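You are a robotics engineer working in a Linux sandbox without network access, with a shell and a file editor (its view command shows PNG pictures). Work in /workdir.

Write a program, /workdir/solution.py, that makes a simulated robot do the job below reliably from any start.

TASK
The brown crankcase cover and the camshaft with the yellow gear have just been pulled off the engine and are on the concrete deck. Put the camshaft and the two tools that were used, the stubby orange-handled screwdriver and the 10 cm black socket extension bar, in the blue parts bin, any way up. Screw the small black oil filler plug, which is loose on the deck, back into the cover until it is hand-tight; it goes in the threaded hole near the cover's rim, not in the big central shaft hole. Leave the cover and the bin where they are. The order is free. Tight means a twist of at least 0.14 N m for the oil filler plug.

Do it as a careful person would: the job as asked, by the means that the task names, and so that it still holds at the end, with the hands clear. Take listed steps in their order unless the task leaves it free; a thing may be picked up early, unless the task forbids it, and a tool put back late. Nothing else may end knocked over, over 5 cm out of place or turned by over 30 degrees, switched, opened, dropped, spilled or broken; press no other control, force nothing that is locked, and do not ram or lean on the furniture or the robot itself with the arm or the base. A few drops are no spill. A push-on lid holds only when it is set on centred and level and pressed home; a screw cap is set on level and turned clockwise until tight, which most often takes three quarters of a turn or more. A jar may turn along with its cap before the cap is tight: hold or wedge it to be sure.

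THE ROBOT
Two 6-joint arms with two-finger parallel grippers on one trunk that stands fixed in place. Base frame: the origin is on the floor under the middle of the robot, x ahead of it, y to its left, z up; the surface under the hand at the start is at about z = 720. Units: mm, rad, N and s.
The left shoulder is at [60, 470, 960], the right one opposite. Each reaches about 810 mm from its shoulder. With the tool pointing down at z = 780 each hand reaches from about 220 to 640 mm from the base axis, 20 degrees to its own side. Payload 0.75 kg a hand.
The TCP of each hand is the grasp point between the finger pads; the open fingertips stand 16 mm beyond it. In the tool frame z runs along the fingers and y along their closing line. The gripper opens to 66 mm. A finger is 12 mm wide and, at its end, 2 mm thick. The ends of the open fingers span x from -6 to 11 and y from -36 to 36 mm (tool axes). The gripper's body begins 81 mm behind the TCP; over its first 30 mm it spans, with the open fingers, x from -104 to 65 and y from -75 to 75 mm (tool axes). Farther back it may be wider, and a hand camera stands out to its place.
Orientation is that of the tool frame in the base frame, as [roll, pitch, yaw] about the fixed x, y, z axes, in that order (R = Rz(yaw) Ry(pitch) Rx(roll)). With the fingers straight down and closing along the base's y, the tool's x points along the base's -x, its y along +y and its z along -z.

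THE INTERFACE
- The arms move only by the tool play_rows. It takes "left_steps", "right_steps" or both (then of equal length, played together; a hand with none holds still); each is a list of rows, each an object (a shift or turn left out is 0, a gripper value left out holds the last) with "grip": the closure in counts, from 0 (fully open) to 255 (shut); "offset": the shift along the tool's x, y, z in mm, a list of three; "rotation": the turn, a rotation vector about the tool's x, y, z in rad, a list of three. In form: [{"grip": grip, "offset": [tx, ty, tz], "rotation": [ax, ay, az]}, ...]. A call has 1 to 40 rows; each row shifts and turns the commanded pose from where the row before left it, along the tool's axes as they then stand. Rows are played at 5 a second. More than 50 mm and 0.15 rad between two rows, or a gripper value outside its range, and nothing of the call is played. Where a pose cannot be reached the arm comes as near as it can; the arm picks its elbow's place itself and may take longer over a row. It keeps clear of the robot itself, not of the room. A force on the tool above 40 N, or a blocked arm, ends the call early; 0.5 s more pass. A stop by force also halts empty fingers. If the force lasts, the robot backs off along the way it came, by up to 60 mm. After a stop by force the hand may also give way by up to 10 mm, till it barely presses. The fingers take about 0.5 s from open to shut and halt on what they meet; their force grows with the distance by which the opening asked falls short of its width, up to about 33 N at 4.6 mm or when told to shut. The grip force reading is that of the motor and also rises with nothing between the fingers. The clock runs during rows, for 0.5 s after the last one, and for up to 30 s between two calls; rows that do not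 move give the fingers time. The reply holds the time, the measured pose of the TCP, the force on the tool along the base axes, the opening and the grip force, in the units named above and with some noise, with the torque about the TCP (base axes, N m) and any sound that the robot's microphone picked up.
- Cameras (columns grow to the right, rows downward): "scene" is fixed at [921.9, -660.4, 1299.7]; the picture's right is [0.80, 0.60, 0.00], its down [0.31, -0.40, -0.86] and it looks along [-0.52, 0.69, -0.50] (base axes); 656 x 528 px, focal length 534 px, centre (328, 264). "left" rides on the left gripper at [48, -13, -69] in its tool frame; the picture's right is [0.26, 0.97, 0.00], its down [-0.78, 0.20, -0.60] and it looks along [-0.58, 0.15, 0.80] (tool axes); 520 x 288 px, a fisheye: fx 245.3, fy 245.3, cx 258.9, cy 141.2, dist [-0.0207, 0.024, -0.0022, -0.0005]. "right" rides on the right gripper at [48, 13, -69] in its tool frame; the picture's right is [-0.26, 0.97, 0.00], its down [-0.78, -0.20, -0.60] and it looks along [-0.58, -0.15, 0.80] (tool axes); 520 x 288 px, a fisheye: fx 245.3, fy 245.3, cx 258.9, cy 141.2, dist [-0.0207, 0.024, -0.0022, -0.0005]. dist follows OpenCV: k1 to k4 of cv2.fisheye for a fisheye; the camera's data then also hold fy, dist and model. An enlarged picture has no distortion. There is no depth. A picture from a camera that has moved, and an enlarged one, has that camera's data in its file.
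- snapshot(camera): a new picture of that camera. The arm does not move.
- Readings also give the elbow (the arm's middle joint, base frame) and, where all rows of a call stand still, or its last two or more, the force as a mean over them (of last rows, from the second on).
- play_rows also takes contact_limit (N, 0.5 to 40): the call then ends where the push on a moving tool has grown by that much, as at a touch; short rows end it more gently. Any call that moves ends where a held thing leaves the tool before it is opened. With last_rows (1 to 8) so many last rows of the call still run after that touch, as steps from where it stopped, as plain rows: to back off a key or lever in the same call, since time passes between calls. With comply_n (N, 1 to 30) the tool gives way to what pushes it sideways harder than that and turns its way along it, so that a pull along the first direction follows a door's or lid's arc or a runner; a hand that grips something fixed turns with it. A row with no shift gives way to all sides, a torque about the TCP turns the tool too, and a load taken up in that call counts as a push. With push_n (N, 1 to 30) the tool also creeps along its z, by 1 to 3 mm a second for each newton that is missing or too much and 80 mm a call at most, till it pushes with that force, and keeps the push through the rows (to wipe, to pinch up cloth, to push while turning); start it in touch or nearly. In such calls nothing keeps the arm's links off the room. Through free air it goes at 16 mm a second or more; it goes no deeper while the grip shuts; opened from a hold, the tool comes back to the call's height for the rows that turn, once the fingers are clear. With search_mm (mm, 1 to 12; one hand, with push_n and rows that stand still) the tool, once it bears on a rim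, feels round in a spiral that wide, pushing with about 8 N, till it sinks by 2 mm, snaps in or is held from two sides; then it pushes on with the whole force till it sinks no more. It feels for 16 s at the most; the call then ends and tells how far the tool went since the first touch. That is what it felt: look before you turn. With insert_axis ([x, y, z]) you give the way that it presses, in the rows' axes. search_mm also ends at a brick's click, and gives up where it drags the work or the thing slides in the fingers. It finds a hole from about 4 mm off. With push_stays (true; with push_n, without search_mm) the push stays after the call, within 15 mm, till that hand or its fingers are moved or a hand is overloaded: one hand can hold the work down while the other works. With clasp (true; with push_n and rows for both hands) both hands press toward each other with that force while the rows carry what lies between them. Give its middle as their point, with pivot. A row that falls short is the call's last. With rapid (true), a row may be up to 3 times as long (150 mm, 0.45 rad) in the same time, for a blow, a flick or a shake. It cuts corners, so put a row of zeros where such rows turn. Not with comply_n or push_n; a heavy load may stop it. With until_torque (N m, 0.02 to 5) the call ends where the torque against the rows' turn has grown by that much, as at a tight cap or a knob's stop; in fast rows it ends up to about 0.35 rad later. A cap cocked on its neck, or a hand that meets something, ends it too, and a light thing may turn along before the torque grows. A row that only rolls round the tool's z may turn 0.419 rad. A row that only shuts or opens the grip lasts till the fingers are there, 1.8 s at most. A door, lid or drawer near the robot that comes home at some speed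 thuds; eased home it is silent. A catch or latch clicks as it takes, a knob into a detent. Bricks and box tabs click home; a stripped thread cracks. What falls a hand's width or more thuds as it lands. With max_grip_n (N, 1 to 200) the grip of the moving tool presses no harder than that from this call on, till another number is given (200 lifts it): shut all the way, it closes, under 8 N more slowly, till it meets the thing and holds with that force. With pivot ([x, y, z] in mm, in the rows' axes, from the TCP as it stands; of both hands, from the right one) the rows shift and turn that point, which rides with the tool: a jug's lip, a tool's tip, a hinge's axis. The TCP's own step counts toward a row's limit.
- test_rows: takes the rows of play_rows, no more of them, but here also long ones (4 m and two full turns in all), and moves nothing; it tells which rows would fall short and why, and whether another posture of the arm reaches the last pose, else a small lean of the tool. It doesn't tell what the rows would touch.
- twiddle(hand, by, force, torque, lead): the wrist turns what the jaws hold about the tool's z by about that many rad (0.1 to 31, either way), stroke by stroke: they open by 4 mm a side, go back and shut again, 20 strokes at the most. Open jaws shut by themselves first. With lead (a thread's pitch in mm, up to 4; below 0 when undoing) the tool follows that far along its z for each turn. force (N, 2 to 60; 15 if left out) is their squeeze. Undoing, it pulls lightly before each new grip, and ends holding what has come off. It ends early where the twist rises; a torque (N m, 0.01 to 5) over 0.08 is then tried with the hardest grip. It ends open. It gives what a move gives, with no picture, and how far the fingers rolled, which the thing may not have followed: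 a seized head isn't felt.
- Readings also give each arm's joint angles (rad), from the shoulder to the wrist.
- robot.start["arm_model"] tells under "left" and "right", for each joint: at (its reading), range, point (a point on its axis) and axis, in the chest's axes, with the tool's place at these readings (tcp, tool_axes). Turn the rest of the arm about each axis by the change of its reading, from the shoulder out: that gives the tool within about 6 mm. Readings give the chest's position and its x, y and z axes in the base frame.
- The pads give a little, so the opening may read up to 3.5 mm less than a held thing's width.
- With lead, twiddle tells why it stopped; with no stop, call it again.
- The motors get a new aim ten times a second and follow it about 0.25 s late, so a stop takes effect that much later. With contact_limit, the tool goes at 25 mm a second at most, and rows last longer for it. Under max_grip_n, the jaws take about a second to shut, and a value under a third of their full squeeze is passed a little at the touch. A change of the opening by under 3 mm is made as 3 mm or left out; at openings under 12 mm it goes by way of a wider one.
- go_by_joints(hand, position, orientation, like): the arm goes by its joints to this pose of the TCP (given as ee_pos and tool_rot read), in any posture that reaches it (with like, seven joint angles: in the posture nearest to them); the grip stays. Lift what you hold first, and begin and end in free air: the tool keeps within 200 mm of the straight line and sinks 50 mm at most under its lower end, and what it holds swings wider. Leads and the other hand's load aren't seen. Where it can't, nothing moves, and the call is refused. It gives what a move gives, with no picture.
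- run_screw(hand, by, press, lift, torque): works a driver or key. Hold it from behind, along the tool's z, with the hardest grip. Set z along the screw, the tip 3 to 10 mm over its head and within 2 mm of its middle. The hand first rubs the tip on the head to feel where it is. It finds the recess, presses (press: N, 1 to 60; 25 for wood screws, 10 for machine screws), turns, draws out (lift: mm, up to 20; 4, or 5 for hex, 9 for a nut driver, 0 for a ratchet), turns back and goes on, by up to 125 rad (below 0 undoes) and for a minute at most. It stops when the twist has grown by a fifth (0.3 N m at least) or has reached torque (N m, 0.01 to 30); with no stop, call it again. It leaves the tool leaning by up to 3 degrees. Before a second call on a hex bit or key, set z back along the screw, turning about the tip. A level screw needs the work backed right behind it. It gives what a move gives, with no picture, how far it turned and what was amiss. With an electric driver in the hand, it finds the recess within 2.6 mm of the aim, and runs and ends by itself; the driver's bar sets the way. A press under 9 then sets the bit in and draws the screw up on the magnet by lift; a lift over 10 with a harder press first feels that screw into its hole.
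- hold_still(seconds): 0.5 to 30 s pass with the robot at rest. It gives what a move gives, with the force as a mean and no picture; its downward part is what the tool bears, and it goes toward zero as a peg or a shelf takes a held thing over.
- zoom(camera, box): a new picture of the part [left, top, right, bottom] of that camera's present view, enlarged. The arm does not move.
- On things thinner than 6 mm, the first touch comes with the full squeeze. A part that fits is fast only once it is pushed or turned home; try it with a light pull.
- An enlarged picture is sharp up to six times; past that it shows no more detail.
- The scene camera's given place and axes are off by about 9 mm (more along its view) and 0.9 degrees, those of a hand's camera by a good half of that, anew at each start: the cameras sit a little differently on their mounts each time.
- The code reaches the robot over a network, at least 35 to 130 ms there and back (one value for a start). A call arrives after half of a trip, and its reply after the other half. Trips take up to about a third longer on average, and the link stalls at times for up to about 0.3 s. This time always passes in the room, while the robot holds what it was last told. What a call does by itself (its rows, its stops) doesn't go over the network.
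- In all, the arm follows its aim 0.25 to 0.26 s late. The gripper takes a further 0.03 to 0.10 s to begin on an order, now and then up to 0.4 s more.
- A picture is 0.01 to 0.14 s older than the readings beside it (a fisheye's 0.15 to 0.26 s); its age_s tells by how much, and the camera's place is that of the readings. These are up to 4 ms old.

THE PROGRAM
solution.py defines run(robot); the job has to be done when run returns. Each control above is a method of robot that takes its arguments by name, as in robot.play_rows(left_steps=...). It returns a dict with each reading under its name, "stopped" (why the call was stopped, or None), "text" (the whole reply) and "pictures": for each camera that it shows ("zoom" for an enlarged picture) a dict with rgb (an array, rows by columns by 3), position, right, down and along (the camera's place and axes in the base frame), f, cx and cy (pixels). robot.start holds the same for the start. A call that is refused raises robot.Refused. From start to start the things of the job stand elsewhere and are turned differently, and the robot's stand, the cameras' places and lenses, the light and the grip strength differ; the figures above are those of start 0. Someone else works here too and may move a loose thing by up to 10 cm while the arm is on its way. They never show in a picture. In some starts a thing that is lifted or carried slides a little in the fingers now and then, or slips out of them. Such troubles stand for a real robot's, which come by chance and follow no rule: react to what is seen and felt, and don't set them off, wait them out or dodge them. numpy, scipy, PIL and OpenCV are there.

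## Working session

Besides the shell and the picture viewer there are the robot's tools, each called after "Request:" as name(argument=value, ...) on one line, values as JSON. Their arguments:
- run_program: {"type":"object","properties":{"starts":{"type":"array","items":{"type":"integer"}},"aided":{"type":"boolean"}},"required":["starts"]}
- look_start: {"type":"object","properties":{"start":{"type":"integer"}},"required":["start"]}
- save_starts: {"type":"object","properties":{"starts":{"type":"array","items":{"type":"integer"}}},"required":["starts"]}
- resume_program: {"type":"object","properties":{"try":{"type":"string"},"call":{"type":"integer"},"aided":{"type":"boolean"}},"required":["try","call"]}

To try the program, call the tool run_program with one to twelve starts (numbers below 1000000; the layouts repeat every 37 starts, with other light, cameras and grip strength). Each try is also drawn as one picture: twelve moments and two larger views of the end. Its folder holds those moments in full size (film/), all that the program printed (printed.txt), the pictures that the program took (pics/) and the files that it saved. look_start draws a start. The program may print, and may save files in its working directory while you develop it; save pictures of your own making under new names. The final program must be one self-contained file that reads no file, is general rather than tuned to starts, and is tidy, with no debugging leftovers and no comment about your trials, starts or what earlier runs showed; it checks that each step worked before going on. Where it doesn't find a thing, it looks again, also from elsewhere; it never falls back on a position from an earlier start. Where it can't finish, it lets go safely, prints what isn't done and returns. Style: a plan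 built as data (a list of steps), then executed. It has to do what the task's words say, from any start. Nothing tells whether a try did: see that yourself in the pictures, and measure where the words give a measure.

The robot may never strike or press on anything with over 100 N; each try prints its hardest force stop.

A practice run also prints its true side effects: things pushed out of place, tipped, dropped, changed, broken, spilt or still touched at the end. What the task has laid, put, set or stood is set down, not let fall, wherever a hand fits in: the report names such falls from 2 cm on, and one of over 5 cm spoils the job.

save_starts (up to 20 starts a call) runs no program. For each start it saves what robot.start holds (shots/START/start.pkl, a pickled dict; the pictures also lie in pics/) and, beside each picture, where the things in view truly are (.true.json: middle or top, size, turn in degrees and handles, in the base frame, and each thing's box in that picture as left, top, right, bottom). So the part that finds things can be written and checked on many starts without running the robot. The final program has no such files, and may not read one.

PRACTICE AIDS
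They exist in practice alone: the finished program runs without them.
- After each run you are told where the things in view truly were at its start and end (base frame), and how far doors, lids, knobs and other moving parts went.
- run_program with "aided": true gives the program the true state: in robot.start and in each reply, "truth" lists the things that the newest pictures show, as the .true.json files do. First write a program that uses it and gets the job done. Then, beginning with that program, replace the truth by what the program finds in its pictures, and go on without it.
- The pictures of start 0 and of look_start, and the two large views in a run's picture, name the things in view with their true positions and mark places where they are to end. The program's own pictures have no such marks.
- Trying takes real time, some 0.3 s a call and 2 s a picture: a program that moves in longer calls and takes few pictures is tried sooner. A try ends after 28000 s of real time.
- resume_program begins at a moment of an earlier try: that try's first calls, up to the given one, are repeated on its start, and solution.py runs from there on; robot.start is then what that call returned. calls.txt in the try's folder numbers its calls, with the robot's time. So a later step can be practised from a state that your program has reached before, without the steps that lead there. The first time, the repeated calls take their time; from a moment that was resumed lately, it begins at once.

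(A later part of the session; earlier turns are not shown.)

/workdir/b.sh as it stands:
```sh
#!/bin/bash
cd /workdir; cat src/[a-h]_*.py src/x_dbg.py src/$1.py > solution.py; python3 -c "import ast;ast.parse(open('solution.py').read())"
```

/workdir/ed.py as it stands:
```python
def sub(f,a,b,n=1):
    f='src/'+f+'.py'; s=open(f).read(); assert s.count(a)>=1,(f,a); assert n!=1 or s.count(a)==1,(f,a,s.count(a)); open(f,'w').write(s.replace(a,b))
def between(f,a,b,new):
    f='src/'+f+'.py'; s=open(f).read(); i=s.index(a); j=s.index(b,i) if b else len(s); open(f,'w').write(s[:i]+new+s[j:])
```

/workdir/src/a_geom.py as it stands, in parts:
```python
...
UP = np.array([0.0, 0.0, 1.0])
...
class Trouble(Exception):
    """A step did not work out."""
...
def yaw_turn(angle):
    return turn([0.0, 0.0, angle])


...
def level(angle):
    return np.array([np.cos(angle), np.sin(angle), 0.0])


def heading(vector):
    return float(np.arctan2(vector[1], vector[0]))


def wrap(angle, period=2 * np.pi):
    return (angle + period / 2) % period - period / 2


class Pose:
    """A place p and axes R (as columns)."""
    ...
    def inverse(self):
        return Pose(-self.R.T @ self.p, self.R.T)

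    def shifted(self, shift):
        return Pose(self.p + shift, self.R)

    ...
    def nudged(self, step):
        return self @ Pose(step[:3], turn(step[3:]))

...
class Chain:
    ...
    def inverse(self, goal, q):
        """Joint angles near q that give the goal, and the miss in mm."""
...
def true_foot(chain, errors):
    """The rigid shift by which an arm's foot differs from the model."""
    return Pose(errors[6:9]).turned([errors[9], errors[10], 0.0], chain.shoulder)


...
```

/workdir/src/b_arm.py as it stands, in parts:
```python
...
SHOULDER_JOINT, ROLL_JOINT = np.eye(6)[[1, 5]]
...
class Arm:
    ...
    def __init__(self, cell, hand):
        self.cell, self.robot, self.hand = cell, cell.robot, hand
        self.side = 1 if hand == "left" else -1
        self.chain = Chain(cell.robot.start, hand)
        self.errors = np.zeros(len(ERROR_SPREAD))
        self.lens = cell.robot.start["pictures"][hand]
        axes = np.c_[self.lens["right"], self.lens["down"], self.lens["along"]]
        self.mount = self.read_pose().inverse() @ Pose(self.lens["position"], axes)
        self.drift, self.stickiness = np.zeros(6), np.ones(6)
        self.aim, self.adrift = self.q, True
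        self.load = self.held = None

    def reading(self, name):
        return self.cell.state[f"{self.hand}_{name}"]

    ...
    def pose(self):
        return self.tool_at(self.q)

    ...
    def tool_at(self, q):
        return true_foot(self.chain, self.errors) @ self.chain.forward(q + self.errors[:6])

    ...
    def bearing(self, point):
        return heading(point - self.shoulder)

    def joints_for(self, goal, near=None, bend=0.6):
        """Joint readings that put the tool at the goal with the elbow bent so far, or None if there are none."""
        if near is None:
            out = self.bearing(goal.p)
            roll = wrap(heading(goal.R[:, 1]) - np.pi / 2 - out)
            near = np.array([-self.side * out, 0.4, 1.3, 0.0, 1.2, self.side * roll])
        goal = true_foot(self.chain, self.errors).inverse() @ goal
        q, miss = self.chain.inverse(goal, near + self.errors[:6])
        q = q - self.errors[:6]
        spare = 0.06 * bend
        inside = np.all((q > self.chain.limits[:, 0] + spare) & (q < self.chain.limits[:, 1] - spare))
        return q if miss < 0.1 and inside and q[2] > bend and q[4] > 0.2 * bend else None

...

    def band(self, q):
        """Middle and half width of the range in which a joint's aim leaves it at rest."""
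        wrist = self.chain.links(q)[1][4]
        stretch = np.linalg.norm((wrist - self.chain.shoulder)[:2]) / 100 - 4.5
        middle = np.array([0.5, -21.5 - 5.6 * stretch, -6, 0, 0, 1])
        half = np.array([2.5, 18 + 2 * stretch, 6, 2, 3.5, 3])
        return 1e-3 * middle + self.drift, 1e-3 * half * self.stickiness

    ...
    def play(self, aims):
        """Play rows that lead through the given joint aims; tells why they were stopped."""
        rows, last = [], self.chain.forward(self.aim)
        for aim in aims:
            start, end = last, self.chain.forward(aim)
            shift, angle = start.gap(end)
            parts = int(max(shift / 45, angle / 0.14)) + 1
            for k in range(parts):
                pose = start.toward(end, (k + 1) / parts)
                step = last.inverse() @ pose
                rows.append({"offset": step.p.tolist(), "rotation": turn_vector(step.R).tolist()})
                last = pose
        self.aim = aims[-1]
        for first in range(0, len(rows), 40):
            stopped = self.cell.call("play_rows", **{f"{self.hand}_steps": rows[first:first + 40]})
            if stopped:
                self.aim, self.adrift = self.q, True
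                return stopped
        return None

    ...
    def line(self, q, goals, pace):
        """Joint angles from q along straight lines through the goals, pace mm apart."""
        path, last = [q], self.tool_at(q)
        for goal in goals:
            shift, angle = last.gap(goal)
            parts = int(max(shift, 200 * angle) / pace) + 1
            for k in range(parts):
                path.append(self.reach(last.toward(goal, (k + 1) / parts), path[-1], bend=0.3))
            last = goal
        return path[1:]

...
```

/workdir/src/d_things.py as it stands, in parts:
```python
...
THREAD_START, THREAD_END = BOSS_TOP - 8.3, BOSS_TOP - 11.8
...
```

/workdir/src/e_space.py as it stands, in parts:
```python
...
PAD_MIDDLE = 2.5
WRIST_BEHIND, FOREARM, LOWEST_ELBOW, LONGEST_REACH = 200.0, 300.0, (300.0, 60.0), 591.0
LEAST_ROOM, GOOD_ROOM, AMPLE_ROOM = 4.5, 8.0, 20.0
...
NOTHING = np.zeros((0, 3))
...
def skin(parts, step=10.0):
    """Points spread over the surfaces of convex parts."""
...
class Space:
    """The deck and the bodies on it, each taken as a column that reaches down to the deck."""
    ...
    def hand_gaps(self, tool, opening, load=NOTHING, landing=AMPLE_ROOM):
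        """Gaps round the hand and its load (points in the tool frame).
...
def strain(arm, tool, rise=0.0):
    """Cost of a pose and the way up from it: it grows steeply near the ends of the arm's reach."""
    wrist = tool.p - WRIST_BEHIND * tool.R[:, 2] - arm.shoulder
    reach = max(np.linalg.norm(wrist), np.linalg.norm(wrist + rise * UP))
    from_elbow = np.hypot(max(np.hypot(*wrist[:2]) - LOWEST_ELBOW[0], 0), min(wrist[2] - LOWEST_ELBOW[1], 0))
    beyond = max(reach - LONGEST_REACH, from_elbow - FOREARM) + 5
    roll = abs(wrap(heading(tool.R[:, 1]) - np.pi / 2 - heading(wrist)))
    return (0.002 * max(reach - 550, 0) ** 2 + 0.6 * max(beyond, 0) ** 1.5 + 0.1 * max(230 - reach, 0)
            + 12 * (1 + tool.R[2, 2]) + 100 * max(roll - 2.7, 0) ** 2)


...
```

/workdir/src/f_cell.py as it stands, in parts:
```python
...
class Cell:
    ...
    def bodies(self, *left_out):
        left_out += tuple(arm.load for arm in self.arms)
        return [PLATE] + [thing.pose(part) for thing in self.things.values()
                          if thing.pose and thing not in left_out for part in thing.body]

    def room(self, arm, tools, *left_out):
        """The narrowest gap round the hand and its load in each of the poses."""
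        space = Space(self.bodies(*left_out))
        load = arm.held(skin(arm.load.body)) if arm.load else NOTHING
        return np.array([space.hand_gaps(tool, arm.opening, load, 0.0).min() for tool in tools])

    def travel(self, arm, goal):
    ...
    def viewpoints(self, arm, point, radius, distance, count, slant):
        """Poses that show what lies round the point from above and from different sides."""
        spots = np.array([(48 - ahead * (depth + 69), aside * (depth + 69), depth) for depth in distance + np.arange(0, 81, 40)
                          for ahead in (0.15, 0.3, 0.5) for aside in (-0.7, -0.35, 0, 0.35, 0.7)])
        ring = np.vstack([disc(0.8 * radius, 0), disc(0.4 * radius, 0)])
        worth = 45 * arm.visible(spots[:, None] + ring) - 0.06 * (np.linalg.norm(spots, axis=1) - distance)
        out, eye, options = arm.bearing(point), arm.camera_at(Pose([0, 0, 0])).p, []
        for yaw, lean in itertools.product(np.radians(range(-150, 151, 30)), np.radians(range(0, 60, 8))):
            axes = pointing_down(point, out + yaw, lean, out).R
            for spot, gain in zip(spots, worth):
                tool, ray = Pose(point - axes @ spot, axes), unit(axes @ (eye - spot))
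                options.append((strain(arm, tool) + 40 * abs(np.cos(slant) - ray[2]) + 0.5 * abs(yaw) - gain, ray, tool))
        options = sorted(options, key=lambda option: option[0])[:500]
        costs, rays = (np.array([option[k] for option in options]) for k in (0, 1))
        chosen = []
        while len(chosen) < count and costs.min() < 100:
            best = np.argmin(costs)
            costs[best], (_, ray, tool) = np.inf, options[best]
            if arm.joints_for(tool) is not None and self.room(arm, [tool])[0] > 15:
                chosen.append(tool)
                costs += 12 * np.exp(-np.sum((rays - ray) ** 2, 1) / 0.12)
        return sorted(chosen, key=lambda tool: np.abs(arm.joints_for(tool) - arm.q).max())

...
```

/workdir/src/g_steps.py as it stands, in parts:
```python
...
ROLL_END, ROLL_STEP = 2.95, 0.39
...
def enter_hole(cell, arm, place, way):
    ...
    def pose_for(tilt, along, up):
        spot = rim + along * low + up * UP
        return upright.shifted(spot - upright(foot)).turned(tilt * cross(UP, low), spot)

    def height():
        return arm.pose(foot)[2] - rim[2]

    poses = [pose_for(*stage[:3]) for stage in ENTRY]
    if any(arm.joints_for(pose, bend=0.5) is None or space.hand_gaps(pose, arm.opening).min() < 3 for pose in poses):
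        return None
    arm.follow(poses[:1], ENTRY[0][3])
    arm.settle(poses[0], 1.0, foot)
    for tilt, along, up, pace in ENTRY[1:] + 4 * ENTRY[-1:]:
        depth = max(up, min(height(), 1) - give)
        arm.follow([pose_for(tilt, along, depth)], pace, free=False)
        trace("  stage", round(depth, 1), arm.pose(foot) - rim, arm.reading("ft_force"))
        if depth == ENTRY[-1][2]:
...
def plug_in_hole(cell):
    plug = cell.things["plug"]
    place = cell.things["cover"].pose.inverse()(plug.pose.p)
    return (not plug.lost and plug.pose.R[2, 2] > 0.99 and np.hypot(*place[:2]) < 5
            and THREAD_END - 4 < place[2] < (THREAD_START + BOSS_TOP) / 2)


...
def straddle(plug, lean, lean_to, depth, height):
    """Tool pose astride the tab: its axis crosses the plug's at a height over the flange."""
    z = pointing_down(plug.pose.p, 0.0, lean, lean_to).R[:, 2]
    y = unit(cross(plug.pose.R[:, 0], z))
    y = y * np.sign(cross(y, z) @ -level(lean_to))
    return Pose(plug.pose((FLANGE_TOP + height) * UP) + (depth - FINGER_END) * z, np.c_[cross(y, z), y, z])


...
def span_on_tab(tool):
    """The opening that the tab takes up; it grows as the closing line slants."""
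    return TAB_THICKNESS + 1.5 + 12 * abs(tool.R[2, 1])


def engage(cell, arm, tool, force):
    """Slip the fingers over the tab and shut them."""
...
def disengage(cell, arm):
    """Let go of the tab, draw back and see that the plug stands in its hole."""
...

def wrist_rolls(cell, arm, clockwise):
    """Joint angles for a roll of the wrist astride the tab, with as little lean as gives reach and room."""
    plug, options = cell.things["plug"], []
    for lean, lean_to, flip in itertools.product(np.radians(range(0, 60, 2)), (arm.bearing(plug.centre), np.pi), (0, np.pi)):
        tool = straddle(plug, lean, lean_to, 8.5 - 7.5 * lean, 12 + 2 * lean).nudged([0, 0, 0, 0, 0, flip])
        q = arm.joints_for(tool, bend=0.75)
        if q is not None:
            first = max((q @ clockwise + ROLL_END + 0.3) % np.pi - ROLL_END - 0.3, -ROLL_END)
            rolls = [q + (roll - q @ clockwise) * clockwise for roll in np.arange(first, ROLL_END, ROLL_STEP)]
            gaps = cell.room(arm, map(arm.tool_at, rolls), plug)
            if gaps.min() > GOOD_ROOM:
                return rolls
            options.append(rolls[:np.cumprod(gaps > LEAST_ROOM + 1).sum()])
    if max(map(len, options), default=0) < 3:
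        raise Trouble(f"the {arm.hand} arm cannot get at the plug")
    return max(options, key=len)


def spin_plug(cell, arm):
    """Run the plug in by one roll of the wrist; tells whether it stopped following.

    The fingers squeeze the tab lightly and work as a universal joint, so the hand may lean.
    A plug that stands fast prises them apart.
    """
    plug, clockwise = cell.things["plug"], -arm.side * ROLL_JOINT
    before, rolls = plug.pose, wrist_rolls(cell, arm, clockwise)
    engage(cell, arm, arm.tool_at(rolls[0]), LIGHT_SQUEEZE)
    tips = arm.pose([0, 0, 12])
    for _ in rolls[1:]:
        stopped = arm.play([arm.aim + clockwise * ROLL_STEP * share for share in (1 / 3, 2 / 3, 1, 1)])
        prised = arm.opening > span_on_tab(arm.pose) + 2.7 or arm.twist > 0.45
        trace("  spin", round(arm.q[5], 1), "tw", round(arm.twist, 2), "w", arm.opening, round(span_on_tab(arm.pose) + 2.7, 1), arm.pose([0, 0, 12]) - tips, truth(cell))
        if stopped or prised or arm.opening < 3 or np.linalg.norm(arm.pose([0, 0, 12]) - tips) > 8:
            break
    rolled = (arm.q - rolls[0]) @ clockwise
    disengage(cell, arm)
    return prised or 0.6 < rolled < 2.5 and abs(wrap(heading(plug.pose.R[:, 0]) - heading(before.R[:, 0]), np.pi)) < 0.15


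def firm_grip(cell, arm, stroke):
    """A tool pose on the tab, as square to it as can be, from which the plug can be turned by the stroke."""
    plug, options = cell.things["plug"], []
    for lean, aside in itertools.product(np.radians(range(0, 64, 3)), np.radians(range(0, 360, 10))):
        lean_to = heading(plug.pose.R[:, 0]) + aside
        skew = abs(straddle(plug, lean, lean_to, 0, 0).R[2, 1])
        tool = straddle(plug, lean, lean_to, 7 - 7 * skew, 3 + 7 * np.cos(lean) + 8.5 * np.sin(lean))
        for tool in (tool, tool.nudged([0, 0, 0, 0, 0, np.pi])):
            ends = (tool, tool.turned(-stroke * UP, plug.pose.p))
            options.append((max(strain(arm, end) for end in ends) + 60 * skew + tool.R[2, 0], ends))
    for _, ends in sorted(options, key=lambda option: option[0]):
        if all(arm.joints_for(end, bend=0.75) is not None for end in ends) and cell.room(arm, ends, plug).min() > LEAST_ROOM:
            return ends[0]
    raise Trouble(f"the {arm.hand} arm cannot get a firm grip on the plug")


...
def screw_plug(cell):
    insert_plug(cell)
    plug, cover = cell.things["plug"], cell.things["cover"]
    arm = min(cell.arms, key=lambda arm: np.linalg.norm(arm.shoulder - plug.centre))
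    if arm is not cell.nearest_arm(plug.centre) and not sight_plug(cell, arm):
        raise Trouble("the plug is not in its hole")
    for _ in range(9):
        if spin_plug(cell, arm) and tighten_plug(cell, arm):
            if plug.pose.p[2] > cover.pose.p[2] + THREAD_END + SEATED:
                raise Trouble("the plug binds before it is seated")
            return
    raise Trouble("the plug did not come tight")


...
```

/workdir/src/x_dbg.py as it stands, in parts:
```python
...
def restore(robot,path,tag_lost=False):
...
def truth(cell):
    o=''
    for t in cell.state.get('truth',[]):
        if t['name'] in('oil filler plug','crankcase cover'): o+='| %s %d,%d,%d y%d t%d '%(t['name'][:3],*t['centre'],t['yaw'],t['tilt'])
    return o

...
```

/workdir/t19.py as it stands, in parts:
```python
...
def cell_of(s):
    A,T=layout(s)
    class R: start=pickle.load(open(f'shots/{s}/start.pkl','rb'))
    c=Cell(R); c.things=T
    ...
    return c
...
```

```bash
cd /workdir && grep -h "at place\|MOVED" runs/026_start8/log.txt runs/026_start17/log.txt | cut -c1-150 | head -24
```

```text
[60 100s] at place [ 1.8  0.  -0.2] spare 7 lean 3.0 foot, middle 0.0 6.0
[90 180s] at place [ 0.7  0.2 -3.4] spare 4 lean 37.0 foot, middle 3.0 50.0
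[91 181s] MOVED extension bar [673. 169. 769.] [711. 132. 733.] t 25 put_in_bin>set_down>let_go>grip
[120 257s] at place [-0.   0.9 -1.7] spare 4 lean 37.0 foot, middle 0.0 46.0
[121 258s] MOVED stubby screwdriver [654. 199. 770.] [664. 196. 737.] t 23 put_in_bin>set_down>let_go>grip
[150 325s] at place [-0.5 -0.  -0.6] spare 16 lean 44.0 foot, middle 0.0 74.0
[267 526s] MOVED oil filler plug [ 333. -195.  786.] [ 329. -198.  784.] t 0 screw_plug>spin_plug>engage>grip
[298 576s] MOVED crankcase cover [ 391. -129.  748.] [ 387. -133.  748.] t 0 screw_plug>spin_plug>engage>grip
[327 625s] MOVED oil filler plug [ 329. -198.  784.] [ 324. -198.  782.] t 0 screw_plug>spin_plug>engage>grip
[65 111s] at place [0.7 2.7 3. ] spare 4 lean 37.0 foot, middle 6.0 48.0
[66 113s] MOVED extension bar [ 670. -155.  775.] [ 685. -153.  733.] t 10 put_in_bin>set_down>let_go>grip
[93 205s] at place [ 0.2 -1.1  2.3] spare 4 lean 32.0 foot, middle 0.0 14.0
[94 206s] MOVED stubby screwdriver [ 334. -131.  737.] [ 336. -137.  733.] t 23 in_bin>bring>put_on_deck>set_down>let_go>grip
[125 292s] at place [ 0.6  2.  -0.4] spare 3 lean 39.0 foot, middle 0.0 45.0
[126 294s] MOVED stubby screwdriver [ 663. -192.  769.] [ 679. -224.  737.] t 157 put_in_bin>set_down>let_go>grip
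[153 350s] at place [ 0.4 -0.2 -0.9] spare 16 lean 42.0 foot, middle 0.0 74.0
[313 629s] MOVED oil filler plug [ 257. -367.  787.] [ 259. -370.  783.] t 0 screw_plug>spin_plug
[360 720s] MOVED oil filler plug [ 259. -370.  783.] [ 254. -370.  782.] t 0 screw_plug>spin_plug>engage>settle
```

View /workdir/runs/026_start8/film.png

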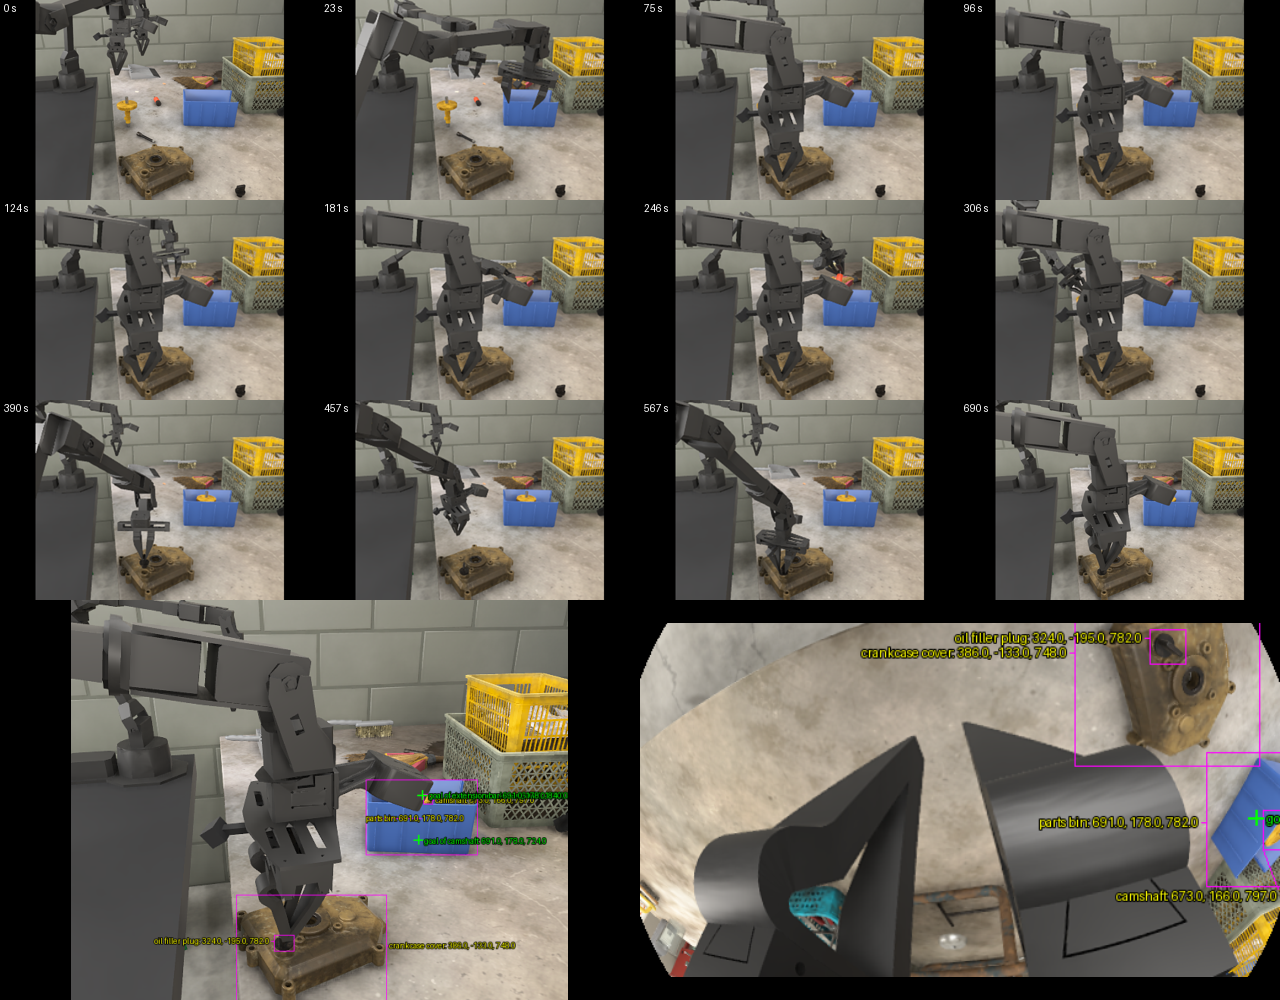

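```bash
cd /workdir && export OMP_NUM_THREADS=1 OPENBLAS_NUM_THREADS=1 && rm -rf src_v3 && cp -r src src_v3 && python3 - <<'E'
from ed import *
# adaptive elbow bend
between('b_arm','    def joints_for','    def band','''    def joints_for(self, goal, near=None, extra=0.0):
        """Joint readings that put the tool at the goal with the elbow bent this much extra, or None."""
        if near is None:
            out = self.bearing(goal.p)
            roll = wrap(heading(goal.R[:, 1]) - np.pi / 2 - out)
            near = np.array([-self.side * out, 0.4, 1.3, 0.0, 1.2, self.side * roll])
        goal = true_foot(self.chain, self.errors).inverse() @ goal
        q, miss = self.chain.inverse(goal, near + self.errors[:6])
        q, spare = q - self.errors[:6], 0.036 + 0.06 * extra
        inside = np.all((q > self.chain.limits[:, 0] + spare) & (q < self.chain.limits[:, 1] - spare))
        return q if miss < 0.1 and inside and q[2] > min(self.least_bend, 0.6 if extra < 0 else 1) + extra and q[4] > 3 * spare else None

    def reach(self, goal, near=None, extra=0.0):
        q = self.joints_for(goal, near, extra)
        if q is None:
            raise Trouble(f"the {self.hand} arm cannot reach {goal.p.round()}")
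        return q

''')
sub('b_arm',"q[2] > min(self.least_bend, 0.6 if extra < 0 else 1) + extra and","q[2] > self.least_bend + extra and")
sub('b_arm',"path[-1], bend=0.3)","path[-1], extra=-0.3)")
sub('b_arm',"        self.load = self.held = None\n","        self.least_bend = 0.6\n        self.load = self.held = None\n")
sub('b_arm','''        if stopped:
            raise Trouble(f"the {self.hand} arm was stopped''','''        if stopped:
            if self.q[2] < self.least_bend + 0.4:   # in a stretched arm, friction alone can read as a hard push
                self.least_bend = min(self.least_bend + 0.08, 0.84)
            raise Trouble(f"the {self.hand} arm was stopped''')
sub('e_space','WRIST_BEHIND, FOREARM, LOWEST_ELBOW, LONGEST_REACH = 200.0, 300.0, (300.0, 60.0), 591.0','WRIST_BEHIND, FOREARM, LOWEST_ELBOW, STRAIGHT_ELBOW = 200.0, 300.0, (300.0, 60.0), 0.2')
sub('e_space','''    beyond = max(reach - LONGEST_REACH, from_elbow - FOREARM) + 5
''','''    beyond = max(reach - 2 * FOREARM * np.cos((arm.least_bend - STRAIGHT_ELBOW) / 2), from_elbow - FOREARM + 3) + 2
''')
sub('f_cell','''    def room(self, arm, tools, *left_out):
        """The narrowest gap round the hand and its load in each of the poses."""
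        space = Space(self.bodies(*left_out))
        load = arm.held(skin(arm.load.body)) if arm.load else NOTHING
        return np.array([space.hand_gaps(tool, arm.opening, load, 0.0).min() for tool in tools])
''','''    def room(self, arm, tools):
        """The narrowest gap round the hand and its load in each of the poses."""
        space = Space(self.bodies())
        load = arm.held(skin(arm.load.body)) if arm.load else NOTHING
        return np.array([space.hand_gaps(tool, arm.opening, load, 0.0).min() for tool in tools])
''')
sub('f_cell','if arm.joints_for(tool) is not None and self.room','if arm.joints_for(tool, extra=0.22) is not None and self.room')
sub('g_steps','arm.joints_for(pose, bend=0.5)','arm.joints_for(pose, extra=-0.1)')
between('g_steps','def wrist_rolls','def spin_plug','''def room_on_tab(space, tools):
    return min(space.hand_gaps(tool, span_on_tab(tool) + 2, landing=0.0).min() for tool in tools)


def wrist_rolls(cell, arm, clockwise):
    """Joint angles for up to half a turn of the wrist astride the tab, with little lean and enough room.

    The roll ends where the next one can start with the closing line level.
    """
    plug, options = cell.things["plug"], []
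    space = Space(cell.bodies(plug))
    for lean, lean_to, flip in itertools.product(np.radians(range(0, 60, 2)), (arm.bearing(plug.centre), np.pi), (0, np.pi)):
        tool = straddle(plug, lean, lean_to, 8.5 - 7.5 * lean, 12 + 2 * lean).nudged([0, 0, 0, 0, 0, flip])
        q = arm.joints_for(tool, extra=0.15)
        if q is not None:
            first = (q @ clockwise + ROLL_END + 0.4) % np.pi - ROLL_END - 0.4
            for start, end, drawback in ((max(first, -ROLL_END), 0.35, 0), (first + np.pi, ROLL_END, 3)):
                angles = np.linspace(start, end, max(int((end - start) / ROLL_STEP) + 2, 1))
                rolls = [q + (angle - q @ clockwise) * clockwise for angle in angles]
                room = room_on_tab(space, map(arm.tool_at, rolls))
                if room > LEAST_ROOM and end - start > 0.6:
                    options.append((12 * lean + drawback - min(room, 10), rolls))
    if not options:
        raise Trouble(f"the {arm.hand} arm cannot get at the plug")
    return min(options, key=lambda option: option[0])[1]


''')
sub('g_steps','''    for _ in rolls[1:]:
        stopped = arm.play([arm.aim + clockwise * ROLL_STEP * share for share in (1 / 3, 2 / 3, 1, 1)])
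''','''    for step in np.diff(rolls, axis=0):
        stopped = arm.play([arm.aim + share * step for share in (1 / 3, 2 / 3, 1, 1)])
''')
sub('g_steps','''    for _, ends in sorted(options, key=lambda option: option[0]):
        if all(arm.joints_for(end, bend=0.75) is not None for end in ends) and cell.room(arm, ends, plug).min() > LEAST_ROOM:
''','''    space = Space(cell.bodies(plug))
    for _, ends in sorted(options, key=lambda option: option[0]):
        if all(arm.joints_for(end, extra=0.15) is not None for end in ends) and room_on_tab(space, ends) > LEAST_ROOM:
''')
sub('g_steps','for _ in range(9):','for _ in range(12):')
E
grep -n "bend" src/[a-h]*.py | head -20
cat > t15.py <<'E'
exec(open('t19.py').read().split("def one(arg)")[0])
L=lambda P:round(np.degrees(np.arccos(min(1,-P.R[2,2]))))
def one(s):
    c=cell_of(s); p=c.things['plug']; cv=c.things['cover']; c0=cv.pose; a=min(c.arms,key=lambda a:np.linalg.norm(a.shoulder-c0.p))
    for k in('bar','screwdriver','camshaft'): c.things[k].pose=None
    O=[]
    for out in OUT:
        o=f'{s} +{out}'; t0=time.time(); b=a.bearing(c0.p)
        for ph in(0,20,-20,45,90,135):
            cv.pose=c0.shifted(out*level(b)); p.pose=Pose(cv.pose((THREAD_END-1.5)*UP),yaw_turn(b+np.radians(ph))); o+=f' |{ph}:'
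            cw=-a.side*ROLL_JOINT
            try: r=wrist_rolls(c,a,cw); o+=f' l{L(a.tool_at(r[0]))} {r[0]@cw:.1f}>{r[-1]@cw:.1f}'
            except Trouble: o+=' NOSPIN'
            try: g=firm_grip(c,a,np.radians(18)); o+=f' f{L(g)} s{abs(g.R[2,1]):.1f}'
            except Trouble: o+=' NOFIRM'
        O.append(o+' %.0fs'%(time.time()-t0))
    return '\n'.join(O)
OUT=(0,15)
from multiprocessing import Pool
for o in Pool().imap(one,[int(a) for a in sys.argv[1:]]): print(o,flush=True)
E
python3 t15.py 14 29 20 17 8 31
```

```text
src/b_arm.py:30:        self.least_bend = 0.6
src/b_arm.py:80:        return q if miss < 0.1 and inside and q[2] > self.least_bend + extra and q[4] > 3 * spare else None
src/b_arm.py:146:            if self.q[2] < self.least_bend + 0.4:   # in a stretched arm, friction alone can read as a hard push
src/b_arm.py:147:                self.least_bend = min(self.least_bend + 0.08, 0.84)
src/e_space.py:90:    beyond = max(reach - 2 * FOREARM * np.cos((arm.least_bend - STRAIGHT_ELBOW) / 2), from_elbow - FOREARM + 3) + 2
14 +0 |0: l46 -3.0>0.3 f54 s0.0 |20: l46 -0.5>0.4 f54 s0.0 |-20: l46 -2.7>0.4 f51 s0.4 |45: l46 -1.0>0.3 f48 s0.5 |90: l46 -1.6>0.4 f48 s0.7 |135: l46 -2.2>0.4 f48 s0.6 7s
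14 +15 |0: l52 -3.0>0.3 f57 s0.3 |20: l52 -0.5>0.4 f57 s0.3 |-20: l52 -2.6>0.4 f54 s0.6 |45: l52 -1.0>0.4 f57 s0.6 |90: l52 -1.6>0.4 f54 s0.8 |135: l52 -2.1>0.4 f57 s0.8 7s
29 +0 |0: l42 -3.0>0.3 f51 s0.0 |20: l42 -0.5>0.4 f51 s0.0 |-20: l42 -2.7>0.4 f54 s0.2 |45: l42 -0.9>0.4 f51 s0.4 |90: l42 -1.6>0.3 f45 s0.7 |135: l42 -2.2>0.4 f48 s0.6 7s
29 +15 |0: l48 -3.0>0.3 f54 s0.0 |20: l48 -0.5>0.4 f51 s0.2 |-20: l48 -2.6>0.4 f54 s0.4 |45: l48 -1.0>0.4 f51 s0.5 |90: l48 -1.6>0.3 f48 s0.7 |135: l48 -2.2>0.4 f51 s0.7 7s
20 +0 |0: l40 -3.0>0.3 f48 s0.0 |20: l40 -0.4>0.4 f51 s0.0 |-20: l40 -2.7>0.4 f48 s0.2 |45: l40 -0.9>0.4 f48 s0.4 |90: l40 -1.6>0.4 f42 s0.7 |135: l40 -2.2>0.4 f45 s0.5 7s
20 +15 |0: l44 -3.0>0.3 f54 s0.0 |20: l44 -0.5>0.4 f54 s0.0 |-20: l44 -2.7>0.4 f51 s0.4 |45: l44 -0.9>0.4 f54 s0.4 |90: l44 -1.6>0.4 f45 s0.7 |135: l44 -2.2>0.4 f51 s0.6 8s
17 +0 |0: l20 -0.3>0.3 f3 s0.0 |20: l2 -0.4>0.3 f3 s0.0 |-20: l16 -3.0>0.3 f3 s0.0 |45: l8 -0.9>0.4 f18 s0.0 |90: l6 -1.7>0.3 f27 s0.0 |135: l16 -2.6>0.3 f3 s0.0 6s
17 +15 |0: l20 -0.3>0.3 f3 s0.0 |20: l0 -0.3>0.3 f3 s0.0 |-20: l12 -3.0>0.4 f3 s0.0 |45: l0 -0.8>0.3 f3 s0.0 |90: l0 -1.6>0.3 f6 s0.0 |135: l12 -2.5>0.3 f3 s0.0 5s
8 +0 |0: l0 -3.0>0.3 f6 s0.0 |20: l0 -0.3>0.3 f6 s0.0 |-20: l0 -2.8>0.3 f6 s0.0 |45: l0 -0.8>0.3 f6 s0.0 |90: l0 -1.6>0.4 f6 s0.0 |135: l0 -2.4>0.3 f6 s0.0 5s
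8 +15 |0: l0 -3.0>0.3 f6 s0.0 |20: l0 -0.3>0.3 f6 s0.0 |-20: l0 -2.8>0.3 f6 s0.0 |45: l0 -0.8>0.3 f6 s0.0 |90: l0 -1.6>0.4 f6 s0.0 |135: l0 -2.4>0.3 f6 s0.0 5s
31 +0 |0: NOSPIN f39 s0.3 |20: NOSPIN f39 s0.0 |-20: NOSPIN f36 s0.3 |45: NOSPIN NOFIRM |90: NOSPIN f42 s0.6 |135: NOSPIN f36 s0.5 21s
31 +15 |0: NOSPIN f45 s0.0 |20: NOSPIN f48 s0.0 |-20: NOSPIN f42 s0.4 |45: NOSPIN f45 s0.3 |90: NOSPIN f42 s0.6 |135: NOSPIN f42 s0.6 7s
```

```bash
cd /workdir && export OMP_NUM_THREADS=1 OPENBLAS_NUM_THREADS=1 && python3 - <<'E'
from ed import *
between('g_steps','def wrist_rolls','def spin_plug','''def wrist_rolls(cell, arm):
    """Ways to roll the wrist astride the tab by up to half a turn: each one's cost and joint angles.

    A roll ends where the next one can start with the closing line level.
    """
    plug, clockwise = cell.things["plug"], -arm.side * ROLL_JOINT
    space = Space(cell.bodies(plug))
    for lean, lean_to, flip in itertools.product(np.radians(range(0, 60, 2)), (arm.bearing(plug.centre), np.pi), (0, np.pi)):
        tool = straddle(plug, lean, lean_to, 8.5 - 7.5 * lean, 12 + 2 * lean).nudged([0, 0, 0, 0, 0, flip])
        q = arm.joints_for(tool, extra=0.15)
        if q is not None:
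            first = (q @ clockwise + ROLL_END + 0.4) % np.pi - ROLL_END - 0.4
            for start, end, drawback in ((max(first, -ROLL_END), 0.35, 0), (first + np.pi, ROLL_END, 3)):
                angles = np.linspace(start, end, max(int((end - start) / ROLL_STEP) + 2, 1))
                rolls = [q + (angle - q @ clockwise) * clockwise for angle in angles]
                room = room_on_tab(space, map(arm.tool_at, rolls))
                if room > LEAST_ROOM and end - start > 0.5:
                    yield 12 * lean + drawback - min(room, 10), rolls


def best_roll(cell, arms):
    options = [(cost, arm, rolls) for arm in arms for cost, rolls in wrist_rolls(cell, arm)]
    if not options:
        raise Trouble("no hand can get at the plug")
    return min(options, key=lambda option: option[0])[1:]


''')
sub('g_steps','''    plug, clockwise = cell.things["plug"], -arm.side * ROLL_JOINT
    before, rolls = plug.pose, wrist_rolls(cell, arm, clockwise)
''','''    plug = cell.things["plug"]
    before, (_, rolls) = plug.pose, best_roll(cell, [arm])
''')
sub('g_steps','''    rolled = (arm.q - rolls[0]) @ clockwise
''','''    rolled = abs((arm.q - rolls[0]) @ ROLL_JOINT)
''')
sub('g_steps','''    arm = min(cell.arms, key=lambda arm: np.linalg.norm(arm.shoulder - plug.centre))
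''','''    arm, _ = best_roll(cell, cell.arms)
''')
s=open('t15.py').read()
s=s.replace("a=min(c.arms,key=lambda a:np.linalg.norm(a.shoulder-c0.p))","").replace("b=a.bearing(c0.p)","cv.pose=c0; p.pose=Pose(c0(THREAD_END*UP),yaw_turn(0.5)); a=best_roll(c,c.arms)[0]; b=a.bearing(c0.p); o+=a.hand[0]").replace("r=wrist_rolls(c,a,cw)","r=best_roll(c,[a])[1]").replace("OUT=(0,15)","OUT=(5,)").replace("(0,20,-20,45,90,135)","(0,20,45,90,135)")
open('t15.py','w').write(s)
E
time python3 t15.py $(seq 0 36)
```

```text
0 +5r |0: l0 -3.0>0.3 f6 s0.0 |20: l0 -0.3>0.3 f6 s0.0 |45: l0 -0.8>0.3 f6 s0.0 |90: l0 -1.6>0.4 f6 s0.0 |135: l0 -2.4>0.3 f6 s0.0 5s
1 +5r |0: l4 -3.0>0.3 f12 s0.0 |20: l4 -0.4>0.3 f12 s0.0 |45: l4 -0.8>0.3 f15 s0.0 |90: l4 -1.6>0.3 f6 s0.1 |135: l4 -2.4>0.3 f21 s0.0 6s
2 +5r |0: l0 -3.0>0.3 f9 s0.0 |20: l0 -0.3>0.3 f9 s0.0 |45: l0 -0.8>0.3 f9 s0.0 |90: l0 -1.6>0.3 f3 s0.0 |135: l0 -2.4>0.3 f12 s0.0 6s
3 +5r |0: l10 -3.0>0.3 f18 s0.0 |20: l10 -0.4>0.4 f18 s0.0 |45: l10 -0.8>0.3 f24 s0.0 |90: l10 -1.6>0.4 f9 s0.2 |135: l10 -2.3>0.4 f30 s0.0 7s
4 +5l |0: l2 -3.0>0.3 f9 s0.0 |20: l2 -0.3>0.3 f9 s0.0 |45: l2 -0.8>0.4 f12 s0.0 |90: l2 -1.6>0.4 f3 s0.0 |135: l2 -2.4>0.3 f18 s0.0 6s
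5 +5r |0: l12 -3.0>0.3 f21 s0.0 |20: l12 -0.4>0.4 f21 s0.0 |45: l12 -0.8>0.4 f27 s0.0 |90: l12 -1.6>0.3 f12 s0.2 |135: l12 -2.3>0.3 f33 s0.0 7s
6 +5r |0: l32 -3.0>0.3 f42 s0.0 |20: l32 -0.4>0.4 f42 s0.0 |45: l32 -0.9>0.4 f45 s0.2 |90: l32 -1.6>0.3 f33 s0.5 |135: l32 -2.3>0.4 f42 s0.4 8s
7 +5r |0: l4 -3.0>0.3 f12 s0.0 |20: l4 -0.4>0.4 f12 s0.0 |45: l4 -0.8>0.4 f15 s0.0 |90: l4 -1.6>0.4 f6 s0.1 |135: l4 -2.4>0.4 f21 s0.0 7s
8 +5r |0: l0 -3.0>0.3 f6 s0.0 |20: l0 -0.3>0.3 f6 s0.0 |45: l0 -0.8>0.3 f6 s0.0 |90: l0 -1.6>0.3 f6 s0.0 |135: l0 -2.4>0.3 f6 s0.0 6s
9 +5r |0: l0 -3.0>0.3 f6 s0.0 |20: l0 -0.3>0.3 f6 s0.0 |45: l0 -0.8>0.3 f6 s0.0 |90: l0 -1.6>0.4 f3 s0.0 |135: l0 -2.4>0.3 f9 s0.0 7s
10 +5r |0: l30 -3.0>0.3 f39 s0.0 |20: l30 -0.4>0.4 f39 s0.0 |45: l30 -0.9>0.3 f54 s0.0 |90: l30 -1.6>0.4 f33 s0.5 |135: l30 -2.3>0.4 f39 s0.4 7s
11 +5r |0: l26 -3.0>0.3 f36 s0.0 |20: l26 -0.4>0.4 f36 s0.0 |45: l26 -0.8>0.4 f45 s0.0 |90: l26 -1.6>0.3 f27 s0.4 |135: l26 -2.3>0.3 f39 s0.3 7s
12 +5r |0: l0 -3.0>0.3 f6 s0.0 |20: l0 -0.3>0.4 f6 s0.0 |45: l0 -0.8>0.3 f6 s0.0 |90: l0 -1.6>0.3 f6 s0.0 |135: l0 -2.4>0.3 f6 s0.0 5s
13 +5r |0: l8 -3.0>0.3 f18 s0.0 |20: l8 -0.4>0.4 f18 s0.0 |45: l8 -0.8>0.4 f21 s0.0 |90: l8 -1.6>0.4 f9 s0.1 |135: l8 -2.4>0.4 f30 s0.0 7s
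14 +5r |0: l48 -3.0>0.3 f54 s0.0 |20: l48 -0.5>0.4 f51 s0.2 |45: l48 -1.0>0.3 f51 s0.5 |90: l48 -1.6>0.4 f48 s0.7 |135: l48 -2.2>0.4 f51 s0.7 7s
15 +5r |0: l10 -3.0>0.3 f18 s0.0 |20: l10 -0.4>0.4 f18 s0.0 |45: l10 -0.8>0.4 f24 s0.0 |90: l10 -1.6>0.3 f9 s0.1 |135: l10 -2.3>0.4 f30 s0.0 6s
16 +5l |0: l24 -3.0>0.3 f33 s0.0 |20: l24 -0.4>0.4 f33 s0.0 |45: l24 -0.8>0.4 f45 s0.0 |90: l24 -1.6>0.3 f27 s0.4 |135: l24 -2.3>0.4 f39 s0.3 8s
17 +5r |0: l16 -0.2>0.3 f0 s0.0 |20: l0 -0.3>0.3 f0 s0.0 |45: l4 -0.9>0.3 f6 s0.0 |90: l4 -1.6>0.3 f9 s0.0 |135: l16 -2.5>0.3 f0 s0.0 6s
18 +5l |0: l18 -3.0>0.3 f27 s0.0 |20: l18 -0.4>0.4 f27 s0.0 |45: l18 -0.8>0.4 f36 s0.0 |90: l18 -1.6>0.3 f18 s0.3 |135: l18 -2.3>0.4 f33 s0.1 7s
19 +5r |0: l8 -3.0>0.3 f15 s0.0 |20: l8 -0.4>0.4 f15 s0.0 |45: l8 -0.8>0.4 f21 s0.0 |90: l8 -1.6>0.4 f9 s0.1 |135: l8 -2.4>0.4 f27 s0.0 6s
20 +5r |0: l42 -3.0>0.3 f51 s0.0 |20: l42 -0.5>0.4 f51 s0.0 |45: l42 -0.9>0.4 f48 s0.4 |90: l42 -1.6>0.4 f42 s0.7 |135: l42 -2.2>0.4 f42 s0.6 8s
21 +5r |0: l2 -3.0>0.3 f9 s0.0 |20: l2 -0.4>0.4 f9 s0.0 |45: l2 -0.8>0.3 f12 s0.0 |90: l2 -1.6>0.4 f3 s0.0 |135: l2 -2.4>0.3 f18 s0.0 6s
22 +5r |0: l28 -3.0>0.3 f36 s0.0 |20: l28 -0.4>0.4 f36 s0.0 |45: l28 -0.8>0.3 f48 s0.0 |90: l28 -1.6>0.3 f27 s0.4 |135: l28 -2.3>0.4 f42 s0.3 7s
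23 +5r |0: l32 -3.0>0.3 f42 s0.0 |20: l32 -0.4>0.4 f42 s0.0 |45: l32 -0.9>0.4 f45 s0.2 |90: l32 -1.6>0.3 f33 s0.5 |135: l32 -2.3>0.4 f42 s0.4 7s
24 +5r |0: l20 -3.0>0.3 f27 s0.0 |20: l18 -0.4>0.4 f27 s0.0 |45: l20 -0.8>0.4 f36 s0.0 |90: l20 -1.6>0.4 f21 s0.3 |135: l18 -2.3>0.4 f36 s0.1 7s
25 +5r |0: l0 -3.0>0.3 f6 s0.0 |20: l0 -0.3>0.3 f6 s0.0 |45: l0 -0.8>0.3 f6 s0.0 |90: l0 -1.6>0.4 f6 s0.0 |135: l0 -2.4>0.4 f6 s0.0 5s
26 +5r |0: l0 -3.0>0.3 f6 s0.0 |20: l0 -0.3>0.4 f6 s0.0 |45: l0 -0.8>0.3 f6 s0.0 |90: l0 -1.6>0.3 f6 s0.0 |135: l0 -2.4>0.3 f6 s0.0 6s
27 +5r |0: l0 -3.0>0.3 f6 s0.0 |20: l0 -0.3>0.3 f6 s0.0 |45: l0 -0.8>0.3 f6 s0.0 |90: l0 -1.6>0.3 f6 s0.0 |135: l0 -2.4>0.3 f6 s0.0 6s
28 +5r |0: l30 -3.0>0.3 f39 s0.0 |20: l30 -0.4>0.4 f39 s0.0 |45: l30 -0.9>0.3 f51 s0.0 |90: l30 -1.6>0.4 f30 s0.5 |135: l30 -2.3>0.4 f36 s0.3 8s
29 +5l |0: l44 -3.0>0.3 f54 s0.0 |20: l44 -0.5>0.4 f54 s0.0 |45: l44 -0.9>0.4 f54 s0.4 |90: l44 -1.6>0.4 f45 s0.7 |135: l44 -2.2>0.4 f45 s0.6 8s
30 +5r |0: l0 -3.0>0.3 f6 s0.0 |20: l0 -0.3>0.3 f6 s0.0 |45: l0 -0.8>0.3 f6 s0.0 |90: l0 -1.6>0.3 f6 s0.0 |135: l0 -2.4>0.3 f6 s0.0 6s
31 +5r |0: l38 -3.0>0.3 f45 s0.0 |20: l38 -0.4>0.4 f48 s0.0 |45: l38 -0.9>0.4 f51 s0.2 |90: l38 -1.6>0.3 f39 s0.6 |135: l38 -2.2>0.4 f42 s0.5 8s
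32 +5r |0: l0 -3.0>0.3 f6 s0.0 |20: l0 -0.3>0.3 f6 s0.0 |45: l0 -0.8>0.4 f6 s0.0 |90: l0 -1.6>0.4 f6 s0.0 |135: l0 -2.4>0.3 f6 s0.0 5s
33 +5r |0: l6 -3.0>0.3 f15 s0.0 |20: l6 -0.4>0.4 f15 s0.0 |45: l6 -0.8>0.3 f21 s0.0 |90: l6 -1.6>0.4 f6 s0.1 |135: l6 -2.4>0.4 f27 s0.0 7s
34 +5r |0: l0 -3.0>0.3 f6 s0.0 |20: l0 -0.3>0.3 f6 s0.0 |45: l0 -0.8>0.3 f6 s0.0 |90: l0 -1.6>0.4 f6 s0.0 |135: l0 -2.4>0.3 f6 s0.0 6s
35 +5r |0: l0 -3.0>0.3 f6 s0.0 |20: l0 -0.3>0.3 f6 s0.0 |45: l0 -0.8>0.3 f6 s0.0 |90: l0 -1.6>0.3 f6 s0.0 |135: l0 -2.4>0.3 f6 s0.0 6s
36 +5r |0: l0 -3.0>0.3 f9 s0.0 |20: l0 -0.3>0.3 f9 s0.0 |45: l0 -0.8>0.3 f12 s0.0 |90: l0 -1.6>0.4 f3 s0.0 |135: l0 -2.4>0.4 f15 s0.0 6s
real	2m4.695s
user	4m3.055s
sys	0m0.180s
```

```bash
cd /workdir && cat > src/x_exp11.py <<'E'
def run(robot):
    s=8 if abs(robot.start['time_s']-690)<15 else 16
    cell=restore(robot,f'/workdir/runs/026_start{s}/cp_6.pkl')
    arm,_=best_roll(cell,cell.arms); plug=cell.things['plug']
    for force in (2,4,6,8):
        _,rolls=best_roll(cell,[arm]); cw=-arm.side*ROLL_JOINT
        engage(cell,arm,arm.tool_at(rolls[0]),force)
        o=f'F{force} roll {rolls[0]@cw:.1f} t {cell.state["time_s"]:.0f} w {arm.opening}:'
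        for k in range(6):
            arm.play([arm.aim+0.13*cw]*2)
            o+=f' ({arm.twist:.2f} w{arm.opening-span_on_tab(arm.pose):.1f} g{arm.reading("grasp_force"):.0f})'
            if arm.opening>span_on_tab(arm.pose)+4: break
        print(o,truth(cell))
        disengage(cell,arm)
E
./b.sh x_exp11; tail -2 runs/026_start8/calls.txt runs/026_start16/calls.txt
```

```text
tail: option used in invalid context -- 2
```

Request:
resume_program(try="026_start8", call=362, aided=true)

```text
start 8: the program ran to its end; ended at 843 s after 85 calls; force stops 0; side effects: extension bar was let fall 4 cm into its place; picture: runs/027_start8/film.png
truly, at the start (base frame, mm): camshaft middle [314.0, 187.0, 793.0], turned 81.0 degrees; parts bin top [691.0, 178.0, 724.0], turned 74.0 degrees; stubby screwdriver middle [493.0, 424.0, 734.0], turned 92.0 degrees; parts bin middle [691.0, 178.0, 782.0], turned 74.0 degrees; extension bar middle [375.0, 69.0, 729.0], turned -89.0 degrees; crankcase cover middle [391.0, -129.0, 748.0], turned 20.0 degrees
truly, at the end (base frame, mm): camshaft middle [673.0, 166.0, 797.0], turned 82.0 degrees; parts bin top [691.0, 178.0, 724.0], turned 74.0 degrees; stubby screwdriver middle [664.0, 196.0, 737.0], turned 173.0 degrees; parts bin middle [691.0, 178.0, 782.0], turned 74.0 degrees; extension bar middle [711.0, 136.0, 733.0], turned -36.0 degrees; crankcase cover middle [385.0, -135.0, 748.0], turned 16.0 degrees; oil filler plug middle [322.0, -196.0, 782.0], turned -123.0 degrees; plaster flake middle [404.0, 609.0, 721.0], turned -40.0 degrees
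F2 roll -3.0 t 717 w 11.1: (0.17 w6.4 g4) | cra 386,-133,748 y17 t0 | oil 324,-195,782 y-122 t0 
F4 roll -3.0 t 753 w 11.9: (0.12 w6.6 g6) | cra 386,-133,748 y17 t0 | oil 323,-195,782 y-123 t0 
F6 roll -3.0 t 790 w 12.2: (0.22 w6.9 g7) | cra 386,-134,748 y17 t0 | oil 323,-195,782 y-123 t0 
F8 roll -3.0 t 824 w 12.2: (0.42 w6.1 g10) | cra 385,-135,748 y16 t0 | oil 322,-196,782 y-123 t0
```

Request:
resume_program(try="026_start16", call=355, aided=true)

```text
start 16: the program ran to its end; ended at 796 s after 100 calls; force stops 0; side effects: none; picture: runs/028_start16/film.png
truly, at the start (base frame, mm): camshaft middle [340.0, 259.0, 793.0], turned -56.0 degrees; parts bin top [686.0, 297.0, 724.0], turned -83.0 degrees; stubby screwdriver middle [439.0, 300.0, 734.0], turned -99.0 degrees; parts bin middle [686.0, 297.0, 782.0], turned -83.0 degrees; extension bar middle [289.0, 134.0, 729.0], turned -73.0 degrees; crankcase cover middle [552.0, 7.0, 748.0], turned -148.0 degrees; oil filler plug middle [600.0, -240.0, 738.0], turned 0.0 degrees
truly, at the end (base frame, mm): camshaft middle [604.0, 297.0, 797.0], turned -131.0 degrees; parts bin top [686.0, 297.0, 724.0], turned -83.0 degrees; stubby screwdriver middle [687.0, 300.0, 737.0], turned 96.0 degrees; parts bin middle [686.0, 297.0, 782.0], turned -83.0 degrees; extension bar middle [638.0, 286.0, 733.0], turned 56.0 degrees; crankcase cover middle [550.0, 10.0, 748.0], turned -151.0 degrees; oil filler plug middle [598.0, 84.0, 782.0], turned -38.0 degrees; parts bag middle [926.0, 311.0, 813.0], turned -98.0 degrees
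F2 roll -3.0 t 634 w 7.8: (0.33 w0.2 g15) (0.14 w2.6 g4) (0.09 w4.0 g4) | cra 550,9,748 y-151 t0 | oil 599,83,782 y-38 t0 
F4 roll -3.0 t 678 w 7.0: (0.24 w1.0 g4) (0.22 w2.4 g6) (0.27 w4.0 g6) | cra 551,10,748 y-151 t0 | oil 599,83,782 y-38 t0 
F6 roll -3.0 t 725 w 8.2: (0.26 w0.8 g7) (0.33 w2.3 g7) (0.39 w4.3 g8) | cra 550,10,748 y-151 t0 | oil 599,83,782 y-38 t0 
F8 roll -3.0 t 772 w 7.4: (0.38 w0.4 g11) (0.23 w2.1 g8) (0.31 w3.6 g10) (0.32 w5.3 g8) | cra 550,10,748 y-151 t0 | oil 598,84,782 y-38 t0
```

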